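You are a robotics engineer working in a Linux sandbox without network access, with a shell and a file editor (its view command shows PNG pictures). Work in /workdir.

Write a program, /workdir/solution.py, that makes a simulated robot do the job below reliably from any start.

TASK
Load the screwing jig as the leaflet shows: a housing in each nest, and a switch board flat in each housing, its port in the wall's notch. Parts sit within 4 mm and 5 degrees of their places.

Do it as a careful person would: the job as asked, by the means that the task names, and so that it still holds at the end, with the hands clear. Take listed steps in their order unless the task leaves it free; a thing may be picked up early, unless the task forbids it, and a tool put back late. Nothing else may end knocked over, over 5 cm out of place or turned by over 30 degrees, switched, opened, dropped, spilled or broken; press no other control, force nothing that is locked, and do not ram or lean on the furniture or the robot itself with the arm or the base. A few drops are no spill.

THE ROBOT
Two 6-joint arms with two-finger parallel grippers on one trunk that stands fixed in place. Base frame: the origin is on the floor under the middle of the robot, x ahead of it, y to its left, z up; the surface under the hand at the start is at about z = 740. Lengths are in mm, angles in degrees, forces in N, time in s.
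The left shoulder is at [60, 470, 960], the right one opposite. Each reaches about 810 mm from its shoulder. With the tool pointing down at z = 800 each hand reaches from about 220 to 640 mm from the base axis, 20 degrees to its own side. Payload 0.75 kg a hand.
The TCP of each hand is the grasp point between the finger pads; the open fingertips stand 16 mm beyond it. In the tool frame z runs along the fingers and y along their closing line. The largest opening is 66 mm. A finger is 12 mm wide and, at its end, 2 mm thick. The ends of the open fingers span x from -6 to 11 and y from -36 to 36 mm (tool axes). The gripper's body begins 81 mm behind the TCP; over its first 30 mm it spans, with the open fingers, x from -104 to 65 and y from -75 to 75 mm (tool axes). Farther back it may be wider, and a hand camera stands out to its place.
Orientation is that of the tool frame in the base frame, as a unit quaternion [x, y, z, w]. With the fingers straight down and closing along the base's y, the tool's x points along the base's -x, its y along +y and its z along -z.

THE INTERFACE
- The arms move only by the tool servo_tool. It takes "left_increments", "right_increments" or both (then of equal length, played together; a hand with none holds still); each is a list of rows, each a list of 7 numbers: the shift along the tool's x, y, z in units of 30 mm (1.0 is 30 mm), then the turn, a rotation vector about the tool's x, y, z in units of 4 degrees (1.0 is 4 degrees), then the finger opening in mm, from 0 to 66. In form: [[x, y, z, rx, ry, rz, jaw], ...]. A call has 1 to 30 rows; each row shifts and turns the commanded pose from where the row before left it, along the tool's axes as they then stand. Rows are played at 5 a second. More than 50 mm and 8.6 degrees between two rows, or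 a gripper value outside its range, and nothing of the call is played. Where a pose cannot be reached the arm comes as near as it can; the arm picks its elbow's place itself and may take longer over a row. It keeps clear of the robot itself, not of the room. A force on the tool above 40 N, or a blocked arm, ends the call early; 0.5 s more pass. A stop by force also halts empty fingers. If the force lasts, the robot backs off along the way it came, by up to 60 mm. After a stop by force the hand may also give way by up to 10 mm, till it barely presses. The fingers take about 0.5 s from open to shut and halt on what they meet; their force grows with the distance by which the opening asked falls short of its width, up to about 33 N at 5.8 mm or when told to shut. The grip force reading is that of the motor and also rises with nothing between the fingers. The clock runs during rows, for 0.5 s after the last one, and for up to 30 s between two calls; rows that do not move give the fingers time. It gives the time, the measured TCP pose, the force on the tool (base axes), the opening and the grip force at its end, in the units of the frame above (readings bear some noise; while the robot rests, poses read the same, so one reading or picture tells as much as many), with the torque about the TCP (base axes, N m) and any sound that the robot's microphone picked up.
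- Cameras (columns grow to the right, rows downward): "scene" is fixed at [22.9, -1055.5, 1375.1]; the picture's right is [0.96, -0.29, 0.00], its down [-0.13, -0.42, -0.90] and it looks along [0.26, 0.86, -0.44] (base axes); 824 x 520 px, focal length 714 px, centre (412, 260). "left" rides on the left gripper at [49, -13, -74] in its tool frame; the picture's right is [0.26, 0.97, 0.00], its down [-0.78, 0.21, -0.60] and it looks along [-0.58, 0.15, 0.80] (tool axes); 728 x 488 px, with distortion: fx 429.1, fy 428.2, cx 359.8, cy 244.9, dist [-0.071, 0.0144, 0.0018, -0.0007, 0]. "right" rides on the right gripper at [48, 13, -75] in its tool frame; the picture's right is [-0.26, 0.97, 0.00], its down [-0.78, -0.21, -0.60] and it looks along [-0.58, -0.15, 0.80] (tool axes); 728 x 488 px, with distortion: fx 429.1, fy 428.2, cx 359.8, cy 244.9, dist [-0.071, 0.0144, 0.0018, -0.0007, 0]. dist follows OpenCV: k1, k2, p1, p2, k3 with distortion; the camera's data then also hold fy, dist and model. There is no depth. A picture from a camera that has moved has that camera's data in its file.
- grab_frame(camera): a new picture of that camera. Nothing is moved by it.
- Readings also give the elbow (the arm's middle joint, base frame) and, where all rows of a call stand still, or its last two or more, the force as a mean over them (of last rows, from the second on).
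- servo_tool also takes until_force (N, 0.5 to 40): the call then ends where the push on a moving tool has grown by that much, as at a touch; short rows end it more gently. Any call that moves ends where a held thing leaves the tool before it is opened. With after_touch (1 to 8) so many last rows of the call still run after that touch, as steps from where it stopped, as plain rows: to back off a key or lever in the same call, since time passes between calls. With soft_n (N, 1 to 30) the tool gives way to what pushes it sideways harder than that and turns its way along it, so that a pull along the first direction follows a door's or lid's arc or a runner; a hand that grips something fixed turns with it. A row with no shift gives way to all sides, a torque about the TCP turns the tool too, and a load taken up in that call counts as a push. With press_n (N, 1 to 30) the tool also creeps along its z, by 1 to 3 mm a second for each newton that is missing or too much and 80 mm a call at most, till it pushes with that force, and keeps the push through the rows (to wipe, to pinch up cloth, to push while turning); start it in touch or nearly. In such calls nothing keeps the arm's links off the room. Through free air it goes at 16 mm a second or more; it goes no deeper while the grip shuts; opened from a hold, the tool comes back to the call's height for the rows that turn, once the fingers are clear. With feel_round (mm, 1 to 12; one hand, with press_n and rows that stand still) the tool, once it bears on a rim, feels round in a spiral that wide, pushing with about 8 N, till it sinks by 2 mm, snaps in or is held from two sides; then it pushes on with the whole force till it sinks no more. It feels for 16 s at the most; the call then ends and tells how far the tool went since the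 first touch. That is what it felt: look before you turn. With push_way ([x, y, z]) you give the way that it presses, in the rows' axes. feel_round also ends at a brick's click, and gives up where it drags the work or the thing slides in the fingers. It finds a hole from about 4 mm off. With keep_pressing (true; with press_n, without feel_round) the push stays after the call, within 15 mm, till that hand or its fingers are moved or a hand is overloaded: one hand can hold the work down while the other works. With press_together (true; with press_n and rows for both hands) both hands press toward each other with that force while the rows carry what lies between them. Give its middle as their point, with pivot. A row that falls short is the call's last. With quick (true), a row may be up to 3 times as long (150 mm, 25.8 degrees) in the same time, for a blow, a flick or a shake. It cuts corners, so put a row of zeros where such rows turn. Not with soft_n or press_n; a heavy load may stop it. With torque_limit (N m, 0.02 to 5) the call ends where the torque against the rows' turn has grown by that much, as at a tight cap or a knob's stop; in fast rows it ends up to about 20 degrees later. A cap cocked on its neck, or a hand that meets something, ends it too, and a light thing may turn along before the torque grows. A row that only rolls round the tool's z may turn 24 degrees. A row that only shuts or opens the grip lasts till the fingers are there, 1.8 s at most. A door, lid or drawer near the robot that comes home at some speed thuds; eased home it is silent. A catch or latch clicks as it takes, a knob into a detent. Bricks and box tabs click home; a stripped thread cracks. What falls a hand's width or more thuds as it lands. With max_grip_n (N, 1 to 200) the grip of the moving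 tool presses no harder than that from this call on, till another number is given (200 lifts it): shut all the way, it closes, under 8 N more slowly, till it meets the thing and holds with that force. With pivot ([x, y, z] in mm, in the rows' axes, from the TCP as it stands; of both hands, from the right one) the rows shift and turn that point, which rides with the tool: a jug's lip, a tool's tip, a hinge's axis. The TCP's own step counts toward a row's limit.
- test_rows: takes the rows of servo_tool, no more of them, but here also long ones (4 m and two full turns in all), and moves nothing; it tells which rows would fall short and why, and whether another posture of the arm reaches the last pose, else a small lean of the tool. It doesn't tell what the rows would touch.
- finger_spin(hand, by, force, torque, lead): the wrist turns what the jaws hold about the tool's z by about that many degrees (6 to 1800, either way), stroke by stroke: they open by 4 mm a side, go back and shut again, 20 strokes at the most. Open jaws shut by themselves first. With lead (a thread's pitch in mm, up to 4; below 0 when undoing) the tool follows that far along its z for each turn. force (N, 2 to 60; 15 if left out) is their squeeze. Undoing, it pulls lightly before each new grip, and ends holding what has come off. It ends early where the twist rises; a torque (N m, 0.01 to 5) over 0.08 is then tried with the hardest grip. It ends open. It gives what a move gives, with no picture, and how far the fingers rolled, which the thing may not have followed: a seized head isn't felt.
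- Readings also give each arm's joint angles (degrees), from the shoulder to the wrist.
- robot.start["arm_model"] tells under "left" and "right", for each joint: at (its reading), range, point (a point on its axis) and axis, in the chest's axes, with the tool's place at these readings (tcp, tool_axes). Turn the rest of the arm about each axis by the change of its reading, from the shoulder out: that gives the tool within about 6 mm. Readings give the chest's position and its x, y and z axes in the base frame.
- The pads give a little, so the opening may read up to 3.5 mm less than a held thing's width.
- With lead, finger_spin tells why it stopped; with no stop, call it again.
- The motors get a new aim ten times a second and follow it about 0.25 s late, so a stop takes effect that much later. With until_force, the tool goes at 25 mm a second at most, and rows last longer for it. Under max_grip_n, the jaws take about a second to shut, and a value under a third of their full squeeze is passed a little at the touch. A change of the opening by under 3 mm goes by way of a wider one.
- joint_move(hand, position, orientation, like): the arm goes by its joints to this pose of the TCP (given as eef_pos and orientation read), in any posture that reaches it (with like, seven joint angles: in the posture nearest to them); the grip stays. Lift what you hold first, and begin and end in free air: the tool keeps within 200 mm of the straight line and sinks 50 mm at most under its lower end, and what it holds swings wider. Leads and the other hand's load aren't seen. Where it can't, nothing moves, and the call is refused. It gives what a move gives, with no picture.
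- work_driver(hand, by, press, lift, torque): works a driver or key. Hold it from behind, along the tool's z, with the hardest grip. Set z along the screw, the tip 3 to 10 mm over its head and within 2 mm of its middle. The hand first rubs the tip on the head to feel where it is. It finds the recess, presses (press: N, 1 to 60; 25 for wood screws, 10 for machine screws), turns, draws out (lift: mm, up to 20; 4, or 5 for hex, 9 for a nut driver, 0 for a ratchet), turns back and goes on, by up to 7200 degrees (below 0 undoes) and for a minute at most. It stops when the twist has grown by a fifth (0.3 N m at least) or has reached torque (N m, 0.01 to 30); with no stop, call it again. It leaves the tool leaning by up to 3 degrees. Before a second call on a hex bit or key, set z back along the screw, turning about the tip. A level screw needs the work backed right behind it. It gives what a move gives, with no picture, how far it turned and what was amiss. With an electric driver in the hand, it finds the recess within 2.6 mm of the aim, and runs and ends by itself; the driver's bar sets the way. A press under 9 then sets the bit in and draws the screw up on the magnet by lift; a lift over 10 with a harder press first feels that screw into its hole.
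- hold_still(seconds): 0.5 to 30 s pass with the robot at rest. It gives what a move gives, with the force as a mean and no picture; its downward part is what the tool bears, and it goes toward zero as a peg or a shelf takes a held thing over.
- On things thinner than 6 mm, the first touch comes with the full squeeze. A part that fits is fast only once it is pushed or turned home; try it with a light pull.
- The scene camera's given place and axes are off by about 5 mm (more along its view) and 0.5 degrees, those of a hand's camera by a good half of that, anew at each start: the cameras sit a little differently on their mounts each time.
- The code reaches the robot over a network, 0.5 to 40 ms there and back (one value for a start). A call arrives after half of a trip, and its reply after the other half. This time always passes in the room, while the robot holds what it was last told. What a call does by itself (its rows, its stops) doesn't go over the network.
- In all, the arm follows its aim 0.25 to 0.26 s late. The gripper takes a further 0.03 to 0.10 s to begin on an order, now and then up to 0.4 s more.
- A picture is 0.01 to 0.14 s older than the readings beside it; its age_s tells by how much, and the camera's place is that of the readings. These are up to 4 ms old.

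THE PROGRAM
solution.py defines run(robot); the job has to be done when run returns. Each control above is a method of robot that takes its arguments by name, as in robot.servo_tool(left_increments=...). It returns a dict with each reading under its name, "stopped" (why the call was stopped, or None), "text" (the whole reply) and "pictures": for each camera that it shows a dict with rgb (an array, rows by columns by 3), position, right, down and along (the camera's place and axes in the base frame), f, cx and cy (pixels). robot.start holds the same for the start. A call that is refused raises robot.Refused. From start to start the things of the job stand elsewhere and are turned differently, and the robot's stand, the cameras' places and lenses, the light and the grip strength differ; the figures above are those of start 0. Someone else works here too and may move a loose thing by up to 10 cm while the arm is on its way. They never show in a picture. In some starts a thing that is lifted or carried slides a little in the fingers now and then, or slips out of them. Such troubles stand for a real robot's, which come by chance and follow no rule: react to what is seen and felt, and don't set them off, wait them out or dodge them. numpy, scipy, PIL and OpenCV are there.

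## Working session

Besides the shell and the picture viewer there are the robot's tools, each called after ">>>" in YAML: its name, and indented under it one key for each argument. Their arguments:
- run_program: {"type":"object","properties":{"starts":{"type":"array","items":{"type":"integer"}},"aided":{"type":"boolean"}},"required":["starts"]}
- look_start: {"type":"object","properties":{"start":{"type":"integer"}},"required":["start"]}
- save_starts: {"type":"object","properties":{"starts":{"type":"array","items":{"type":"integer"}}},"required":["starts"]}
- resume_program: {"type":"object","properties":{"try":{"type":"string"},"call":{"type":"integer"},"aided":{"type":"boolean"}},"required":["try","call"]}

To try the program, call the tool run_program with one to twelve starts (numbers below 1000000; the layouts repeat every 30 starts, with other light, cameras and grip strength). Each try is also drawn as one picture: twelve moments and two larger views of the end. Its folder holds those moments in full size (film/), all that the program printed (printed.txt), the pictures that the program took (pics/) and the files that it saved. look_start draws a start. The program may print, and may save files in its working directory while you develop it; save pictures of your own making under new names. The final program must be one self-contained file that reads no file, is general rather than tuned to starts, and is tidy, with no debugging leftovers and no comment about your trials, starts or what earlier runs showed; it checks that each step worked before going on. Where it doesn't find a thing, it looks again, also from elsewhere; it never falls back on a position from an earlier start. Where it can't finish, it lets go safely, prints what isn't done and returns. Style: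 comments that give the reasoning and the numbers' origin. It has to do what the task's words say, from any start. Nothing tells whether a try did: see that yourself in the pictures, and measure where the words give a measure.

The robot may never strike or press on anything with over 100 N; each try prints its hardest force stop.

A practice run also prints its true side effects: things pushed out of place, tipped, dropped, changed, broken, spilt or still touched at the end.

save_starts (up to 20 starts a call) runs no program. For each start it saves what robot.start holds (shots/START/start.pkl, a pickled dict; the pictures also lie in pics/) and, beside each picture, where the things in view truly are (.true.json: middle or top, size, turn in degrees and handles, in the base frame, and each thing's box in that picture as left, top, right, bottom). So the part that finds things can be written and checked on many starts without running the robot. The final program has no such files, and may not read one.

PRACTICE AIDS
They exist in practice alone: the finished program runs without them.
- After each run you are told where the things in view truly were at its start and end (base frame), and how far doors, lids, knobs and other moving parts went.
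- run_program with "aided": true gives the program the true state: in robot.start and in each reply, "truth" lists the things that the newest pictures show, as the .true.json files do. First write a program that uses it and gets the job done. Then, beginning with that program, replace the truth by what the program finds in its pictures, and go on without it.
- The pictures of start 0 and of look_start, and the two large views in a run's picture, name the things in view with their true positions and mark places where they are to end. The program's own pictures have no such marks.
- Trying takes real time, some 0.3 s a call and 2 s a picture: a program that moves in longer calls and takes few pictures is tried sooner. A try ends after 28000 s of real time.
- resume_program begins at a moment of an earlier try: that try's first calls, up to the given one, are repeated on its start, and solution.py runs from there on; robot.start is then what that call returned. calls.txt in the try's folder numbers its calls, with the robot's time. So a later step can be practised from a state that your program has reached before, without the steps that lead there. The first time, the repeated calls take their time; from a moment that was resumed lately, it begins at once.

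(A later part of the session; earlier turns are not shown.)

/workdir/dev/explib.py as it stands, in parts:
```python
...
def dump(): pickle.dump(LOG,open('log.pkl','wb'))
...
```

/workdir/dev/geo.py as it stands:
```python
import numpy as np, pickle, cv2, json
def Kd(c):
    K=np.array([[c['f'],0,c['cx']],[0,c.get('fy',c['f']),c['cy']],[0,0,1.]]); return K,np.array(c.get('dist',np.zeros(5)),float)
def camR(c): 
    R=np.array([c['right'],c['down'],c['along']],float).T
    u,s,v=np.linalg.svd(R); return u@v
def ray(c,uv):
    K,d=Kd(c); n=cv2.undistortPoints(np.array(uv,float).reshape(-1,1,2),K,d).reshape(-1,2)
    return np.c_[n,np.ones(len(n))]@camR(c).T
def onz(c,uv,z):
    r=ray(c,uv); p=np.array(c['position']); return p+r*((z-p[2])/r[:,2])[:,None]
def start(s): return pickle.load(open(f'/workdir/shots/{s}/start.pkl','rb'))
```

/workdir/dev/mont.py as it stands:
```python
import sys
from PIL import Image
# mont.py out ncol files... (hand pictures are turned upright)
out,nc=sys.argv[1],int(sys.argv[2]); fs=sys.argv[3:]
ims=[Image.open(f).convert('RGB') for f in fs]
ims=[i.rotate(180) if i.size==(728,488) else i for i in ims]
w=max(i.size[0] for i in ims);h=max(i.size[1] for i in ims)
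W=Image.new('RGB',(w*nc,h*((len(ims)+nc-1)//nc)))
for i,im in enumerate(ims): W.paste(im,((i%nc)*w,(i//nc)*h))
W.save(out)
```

View /tmp/m0.png

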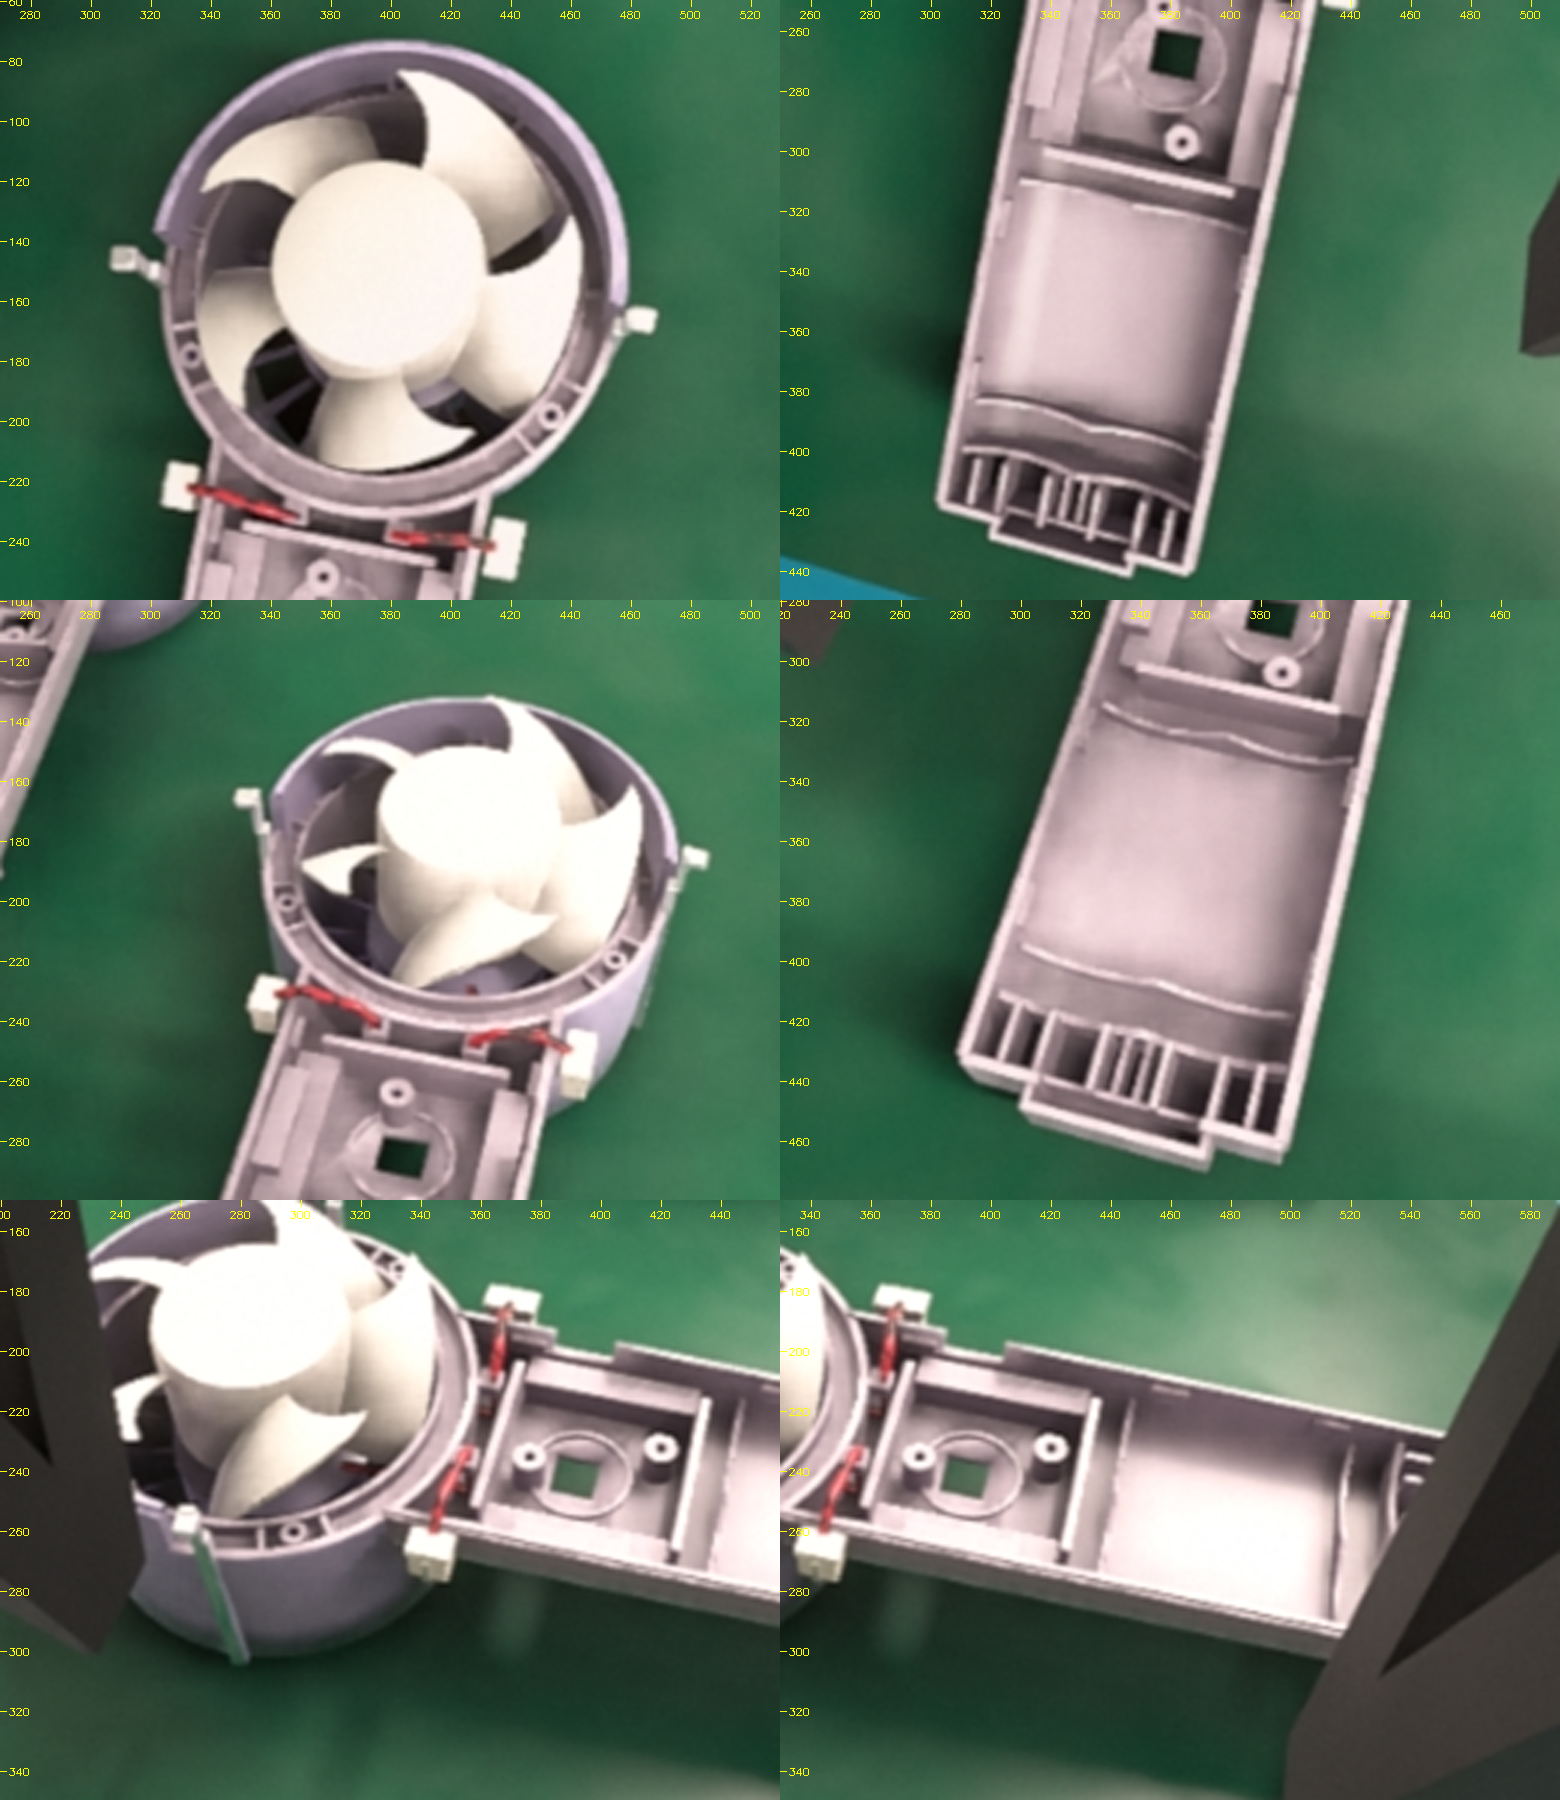

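```bash
cd /workdir; cat > dev/ba.py <<'EOF'
import sys; sys.path.insert(0,'/workdir/dev')
from geo import *
from scipy.optimize import least_squares
from scipy.spatial.transform import Rotation as Rot
def T(x0,y0,sc,tx,ty,**p):
    return {k:(727-(x0+(X-tx)/sc-.5),487-(y0+(Y-ty)/sc-.5)) for k,(X,Y) in p.items()}
def proj(c,R,t,P):
    K,d=Kd(c); q=(np.atleast_2d(P)-t)@R
    return cv2.projectPoints(q,np.zeros(3),np.zeros(3),K,d)[0].reshape(-1,2)
def ba(obs,cams,z0):
    names=[n for n in dict.fromkeys(k for o in obs.values() for k in o) if sum(n in o for o in obs.values())>1]
    vs=list(obs)
    P=np.array([np.mean([onz(cams[v],obs[v][n],z0)[0] for v in vs if n in obs[v]],0) for n in names])
    def unpack(x):
        C={v:(Rot.from_rotvec(x[6*i:6*i+3]).as_matrix()@camR(cams[v]),cams[v]['position']+x[6*i+3:6*i+6]) for i,v in enumerate(vs)}
        return C,x[6*len(vs):].reshape(-1,3)
    def res(x):
        C,P=unpack(x); r=[]
        for v in vs:
            idx=[i for i,n in enumerate(names) if n in obs[v]]
            r.append((proj(cams[v],*C[v],P[idx])-[obs[v][names[i]] for i in idx]).ravel()/.4)
        r.append((x[:6*len(vs)].reshape(-1,6)/[.05,.05,.05,8,8,8]).ravel())
        return np.concatenate(r)
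    s=least_squares(res,np.r_[np.zeros(6*len(vs)),P.ravel()],loss='soft_l1')
    print('rms px',.4*np.sqrt(np.mean(s.fun[:-6*len(vs)]**2)))
    C,P=unpack(s.x)
    return dict(zip(names,P)),C
EOF
cat > dev/ba_h.py <<'EOF'
from ba import *
L=pickle.load(open('/workdir/runs/005_start2/log.pkl','rb')); cams={i:l['pic'] for i,l in enumerate(L)}
obs={}
obs[1]=T(280,190,4,0,0,bossF=(347,272),bossR=(380,513),ribF_L=(205,180),ribF_R=(547,247),ribR_L=(137,528),ribR_R=(472,606),stop_FL=(141,243),stop_FR=(185,252),stop_RR=(143,452),stop_RL=(101,444),ledgeR_FI=(525,257),ledgeL_FI=(243,205),plugL=(93,110),plugR=(673,225),notchR=(572,432))
obs[3]=T(290,195,4,800,0,bossF=(1163,269),bossR=(1194,521),ribF_L=(1014,161),ribF_R=(1392,233),ribR_L=(887,512),ribR_R=(1315,604),stop_FL=(935,213),stop_FR=(984,224),stop_RR=(914,426),stop_RL=(862,415),ledgeR_FI=(1367,262),ledgeL_FI=(1051,203),plugR=(1536,187))
obs[6]=T(300,165,4,0,720,bossF=(314,1045),bossR=(562,1050),ribF_R=(300,903),ribF_L=(215,1097),ribR_R=(636,978),ribR_L=(611,1193),notchF=(362,854),notchR=(472,879),notchFb=(358,897),notchRb=(465,920),ledgeR_FI=(301,941),plugR=(286,810),plugL=(125,1135))
obs[14]=T(210,180,4,800,720,bossR=(1071,1057),bossF=(1324,1057),ribR_L=(1103,895),ribR_R=(958,1083),ribF_R=(1333,1165),stop_RL=(1181,882),stop_FL=(1370,912),stop_FR=(1363,935),stop_RR=(1172,904),plugL=(1497,877),plugR=(1347,1227))
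obs[0]={**T(270,60,3,0,0,hub=(378,264),screwL=(191,355),screwR=(550,415),pinL=(123,259),pinR=(641,320),bossF=(323,577),ribF_L=(243,525),ribF_R=(462,562),plugL=(180,486),plugR=(507,548)),**T(250,250,3,780,0,bossR=(1181,142),ribR_L=(1044,152),ribR_R=(1234,192),endL=(936,505),endR=(1192,576),tabL=(989,538),tabR=(1131,577))}
obs[11]={**T(250,100,3,0,600,hub=(467,811),screwL=(287,902),screwR=(615,960),pinL=(247,797),pinR=(696,857),bossF=(396,1093),ribF_L=(323,1038),ribF_R=(508,1074),plugL=(267,990),plugR=(580,1047)),**T(220,280,3,780,600,bossR=(1281,672),ribR_L=(1137,666),ribR_R=(1339,711),endL=(957,1052),endR=(1287,1149),tabL=(1021,1104),tabR=(1211,1160))}
obs[10]=T(200,150,3,0,1200,hub=(250,1315),screwL=(293,1532),screwR=(398,1267),pinL=(186,1518),bossF=(529,1456),bossR=(661,1447),ribF_R=(519,1362),ribF_L=(476,1505),ribR_R=(705,1400),ribR_L=(676,1548),notchF=(556,1332),notchR=(617,1343),plugR=(513,1299),plugL=(430,1548))
P,C=ba(obs,cams,775)
y=P['endL']-P['endR']+P['screwL']-P['screwR']+P['pinL']-P['pinR']; y/=np.linalg.norm(y)
x=(P['screwL']+P['screwR']-P['endL']-P['endR']); x-=y*(x@y); x/=np.linalg.norm(x); R=np.c_[x,y,np.cross(x,y)]
print(R.round(3),P['hub'])
o=P['hub']-R[:,2]*50
for n,p in P.items(): print(n,((p-o)@R).round(1))
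pickle.dump({v:(R.T@c[0],(c[1]-o)@R) for v,c in C.items()},open('/workdir/dev/h_cams.pkl','wb'))
EOF
cd dev; python3 ba_h.py
```

```text
rms px 0.7245554540484124
[[ 1.    -0.025 -0.015]
 [ 0.025  1.     0.013]
 [ 0.014 -0.014  1.   ]] [358.84172801 108.21322501 789.70249567]
bossF [-43.8   2.2  31.9]
bossR [-63.5  -4.3  32. ]
ribF_L [-38.4  15.1  35. ]
ribF_R [-38.7 -14.1  34.6]
ribR_L [-68.6  15.7  34.8]
ribR_R [-68.9 -13.4  34.7]
stop_FL [-44.6  19.6  35.5]
stop_FR [-44.6  15.8  35.3]
stop_RR [-62.  16.  35.]
stop_RL [-62.1  19.7  35.3]
ledgeR_FI [-39.7 -12.6  31.7]
ledgeL_FI [-39.8  12.1  32.4]
plugL [-34.2  25.1  38.1]
plugR [-35.1 -23.9  38.1]
notchR [-53.2 -19.   37.7]
notchF [-43.3 -18.3  38.4]
hub [ 0.  0. 50.]
screwL [-14.4  27.3  37. ]
screwR [-15.  -26.9  37.3]
pinL [-4.  36.1 49.6]
pinR [ -2.3 -36.3  50. ]
endL [-124.5   22.    37.6]
endR [-125.7  -17.8   36.8]
tabL [-128.    13.2   36.2]
tabR [-128.6   -9.5   35.5]
```

```bash
cd /workdir/v2; python3 ../dev/mont.py /tmp/m0.png 2 26.png 27.png 29.png 33.png 35.png 36.png
```

```text
(no output)
```

View /tmp/m0.png

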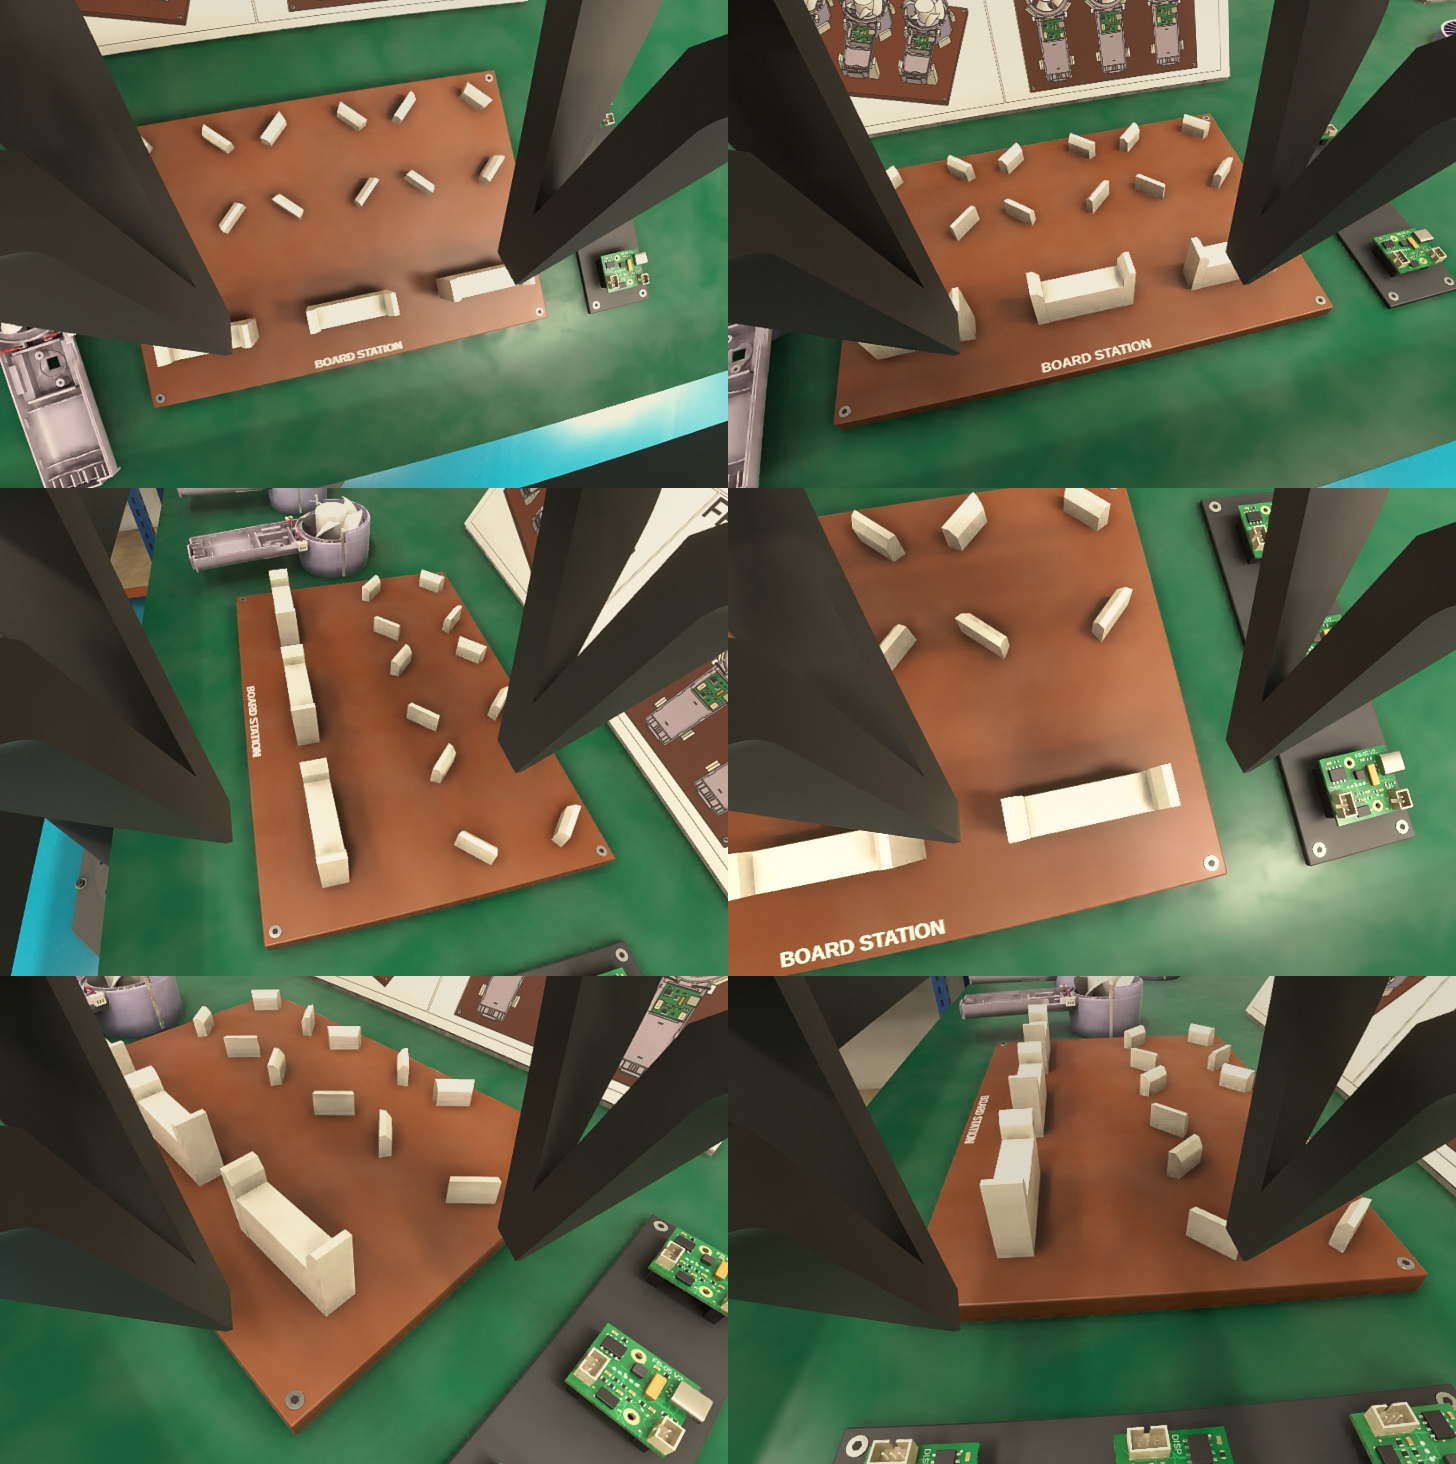

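```bash
cd /workdir/dev; cat > ba_j.py <<'EOF'
from ba import *
L=pickle.load(open('/workdir/runs/005_start2/log.pkl','rb')); cams={i:l['pic'] for i,l in enumerate(L)}
obs={}
obs[26]=T(0,0,1,0,0,sFR=(489,78),sNR=(540,312),sNL=(160,398),cFR=(495,70),cNR=(548,318),cNL=(154,408),e2LN=(311,335),e2LF=(306,312),e2RF=(395,292),e2RN=(399,314),stripNL=(596,307),stripNR=(642,294))
obs[27]=T(0,0,1,728,0,sFR=(1206,119),sNR=(1321,300),sNL=(845,411),cFR=(1209,114),cNR=(1332,309),cNL=(834,424),e2LN=(1030,291),e2LF=(1026,274),e2RF=(1129,252),e2RN=(1136,268),stripNL=(1392,296),stripNR=(1449,282))
obs[29]=T(0,0,1,0,488,sFR=(601,851),sNR=(275,931),sNL=(243,599),cFR=(615,858),cNR=(265,947),cNL=(236,597),e2LN=(280,647),e2LF=(303,644),e2RF=(316,704),e2RN=(291,708),e3LN=(300,762),e3LF=(327,758),e3RF=(348,852),e3RN=(317,857),stripFL=(622,955))
obs[33]=T(0,0,1,728,488,sNR=(1211,862),cNR=(1226,874),e3LN=(1008,843),e3LF=(1001,799),e3RF=(1171,764),e3RN=(1180,804),stripNL=(1319,849),stripNR=(1402,827),stripFL=(1215,507))
obs[35]=T(0,0,1,0,976,sNR=(294,1400),cNR=(292,1429),e3LN=(220,1168),e3LF=(250,1152),e3RF=(352,1236),e3RN=(319,1262),stripFL=(660,1226))
obs[36]=T(0,0,1,728,976,sFR=(1405,1263),cFR=(1428,1275),sNL=(1003,1044),e3LN=(999,1109),e3LF=(1033,1110),e3RF=(1027,1185),e3RN=(979,1185),stripNL=(856,1446))
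P,C=ba(obs,cams,760)
y=P['cNL']-P['cNR']; y/=np.linalg.norm(y)
x=P['cFR']-P['cNR']; x-=y*(x@y); x/=np.linalg.norm(x); R=np.c_[x,y,np.cross(x,y)]
o=(P['cNL']+P['cFR'])/2
print(R.round(3),o)
for n,p in P.items(): print(n,((p-o)@R).round(1))
CJ={v:(R.T@c[0],(c[1]-o)@R) for v,c in C.items()}
pickle.dump(CJ,open('/workdir/dev/j_cams.pkl','wb'))
def bp(v,uv,z):
    K,d=Kd(cams[v]); n=cv2.undistortPoints(np.array([727-uv[0],487-uv[1]],float).reshape(1,1,2),K,d).ravel(); r=CJ[v][0]@np.r_[n,1]; return (CJ[v][1]+r*(z-CJ[v][1][2])/r[2]).round(1)
print([bp(35,(u,v-976),0) for u,v in [(446,1202),(498,1202),(314,1115),(353,1115),(329,1315),(355,1295)]])
print([bp(36,(u-728,v-976),0) for u,v in [(1186,1238),(1238,1258),(997,1257),(1034,1256),(1329,1246),(1345,1252)]])
print([bp(26,uv,10) for uv in [(476,96),(403,107),(351,116),(274,128),(217,138),(492,169),(420,181),(367,191),(288,207),(232,218)]])
EOF
python3 ba_j.py
cat > ba_b.py <<'EOF'
from ba import *
L=pickle.load(open('/workdir/runs/005_start2/log.pkl','rb')); cams={i:l['pic'] for i,l in enumerate(L)}
obs={}
obs[15]=T(280,160,3,0,0,hF=(281,109),hR=(394,303),FL=(138,91),FR=(467,37),RL=(195,387),sL_FL=(177,245),sL_FR=(241,235),sL_RR=(261,343),sL_RL=(196,353),sR_FL=(457,243),sR_FR=(521,233),sR_RL=(472,324),sR_RR=(538,313),or_FL=(356,120),or_FR=(391,115),or_RR=(409,210))
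obs[17]=T(280,160,3,540,0,hF=(804,114),hR=(926,254),FL=(672,110),FR=(970,54),RL=(723,334),sL_FL=(701,189),sL_FR=(765,178),sL_RR=(786,256),sL_RL=(718,268),sR_FL=(977,172),sR_FR=(1038,162),sR_RL=(1003,233),sR_RR=(1066,221),or_FL=(873,108),or_FR=(905,103),or_RR=(927,164))
obs[19]=T(280,160,3,1080,0,hF=(1429,211),hR=(1246,301),FL=(1433,114),FR=(1527,360),RL=(1171,155),RR=(1229,422),sL_FL=(1295,107),sL_FR=(1305,145),sL_RR=(1206,160),sL_RL=(1199,121),sR_FL=(1304,318),sR_FR=(1317,367),sR_RL=(1219,333),sR_RR=(1229,383),or_FL=(1425,253),or_FR=(1432,277),or_RR=(1337,292))
obs[20]=T(280,160,3,0,510,hF=(411,663),FL=(410,611),FR=(516,746),RL=(173,649),RR=(227,796),sL_FL=(283,593),sL_FR=(294,613),sL_RR=(202,628),sL_RL=(195,606),sR_FL=(302,704),sR_FR=(314,734),sR_RL=(217,715),sR_RR=(226,748),or_FL=(410,679))
obs[21]=T(280,160,3,540,510,hR=(764,758),FL=(736,630),RL=(591,733),RR=(849,806),sL_FL=(659,644),sL_FR=(705,653),sL_RR=(653,693),sL_RL=(605,683),sR_FL=(836,708),sR_FR=(889,719),sR_RL=(797,744),sR_RR=(852,756))
obs[24]=T(280,160,3,1080,510,hF=(1237,707),hR=(1392,643),FL=(1218,776),FR=(1184,630),RL=(1473,734),sL_FL=(1351,711),sL_FR=(1343,684),sL_RR=(1433,669),sL_RL=(1444,696),sR_FL=(1339,585),sR_FR=(1334,565),sR_RL=(1404,575),sR_RR=(1397,556))
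P,C=ba(obs,cams,755)
y=P['FL']-P['FR']+P['RL']-P['RR']; y/=np.linalg.norm(y)
x=P['FL']+P['FR']-P['RL']-P['RR']; x-=y*(x@y); x/=np.linalg.norm(x); R=np.c_[x,y,np.cross(x,y)]
o=(P['FL']+P['FR']+P['RL']+P['RR'])/4
print(R.round(3),o)
for n,p in P.items(): print(n,((p-o)@R).round(1))
pickle.dump({v:(R.T@c[0],(c[1]-o)@R) for v,c in C.items()},open('/workdir/dev/b_cams.pkl','wb'))
EOF
python3 ba_b.py
```

```text
rms px 1.08738648216411
[[ 1.     0.018  0.007]
 [-0.018  1.    -0.006]
 [-0.007  0.006  1.   ]] [ 377.51797178 -223.94555688  753.52558143]
sFR [  88.5 -134.5    0.7]
sNR [ -88.3 -134.9    2.5]
sNL [-88.5 135.1  -0. ]
cFR [  94.2 -140.3   -0. ]
cNR [ -94.2 -140.5   -0. ]
cNL [-94.2 140.3  -0. ]
e2LN [-62.1  28.2  36.9]
e2LF [-48.4  28.9  33. ]
e2RF [-47.9 -27.   34.4]
e2RN [-61.4 -27.   36.9]
stripNL [ -95.1 -184.3   -3. ]
stripNR [ -95.6 -226.4   -3.2]
e3LN [-61.9 -62.7  34.9]
e3LF [-47.9 -62.7  33.8]
e3RF [ -47.7 -117.9   34.3]
e3RN [ -61.8 -118.8   35.6]
stripFL [  73.8 -184.6   -4.6]
[array([  11.5, -112.2,    0. ]), array([  28.2, -128. ,    0. ]), array([  8.4, -23.5,   0. ]), array([ 23.4, -37.9,   0. ]), array([ -60.8, -118.7,    0. ]), array([ -48.5, -119.1,    0. ])]
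[array([  11.1, -112.7,    0. ]), array([  28. , -125.3,    0. ]), array([ -62.6, -116.7,    0. ]), array([ -48.3, -117.4,    0. ]), array([  65. , -122.4,    0. ]), array([  69.6, -126.2,    0. ])]
[array([  73. , -116.8,   10. ]), array([ 72.9, -62.6,  10. ]), array([ 72.2, -25.7,  10. ]), array([72.3, 26.7, 10. ]), array([72. , 64.4, 10. ]), array([  19.5, -117.1,   10. ]), array([ 20.1, -63.8,  10. ]), array([ 19.7, -26.3,  10. ]), array([18.7, 27.4, 10. ]), array([18.2, 64.3, 10. ])]
rms px 0.48073269015140907
[[ 1.     0.018  0.008]
 [-0.018  1.    -0.006]
 [-0.008  0.006  1.   ]] [ 366.69474768 -427.01421062  760.8718335 ]
hF [9.8 3.  0.1]
hR [-9.8 -3.9  0.1]
FL [13.7 15.6  0. ]
FR [ 13.6 -15.7  -0. ]
RL [-13.7  15.8  -0. ]
sL_FL [-1.  15.   4.9]
sL_FR [-1.2  9.3  5. ]
sL_RR [-10.8   9.4   5. ]
sL_RL [-10.6  15.2   4.9]
sR_FL [-5.4 -9.8  4.9]
sR_FR [ -5.6 -15.6   5.1]
sR_RL [-12.9  -9.8   5.1]
sR_RR [-13.1 -15.6   5.2]
or_FL [ 7.4 -3.4  1.9]
or_FR [ 7.2 -6.6  2.2]
or_RR [-1.7 -6.4  2.7]
RR [-13.6 -15.7   0. ]
```

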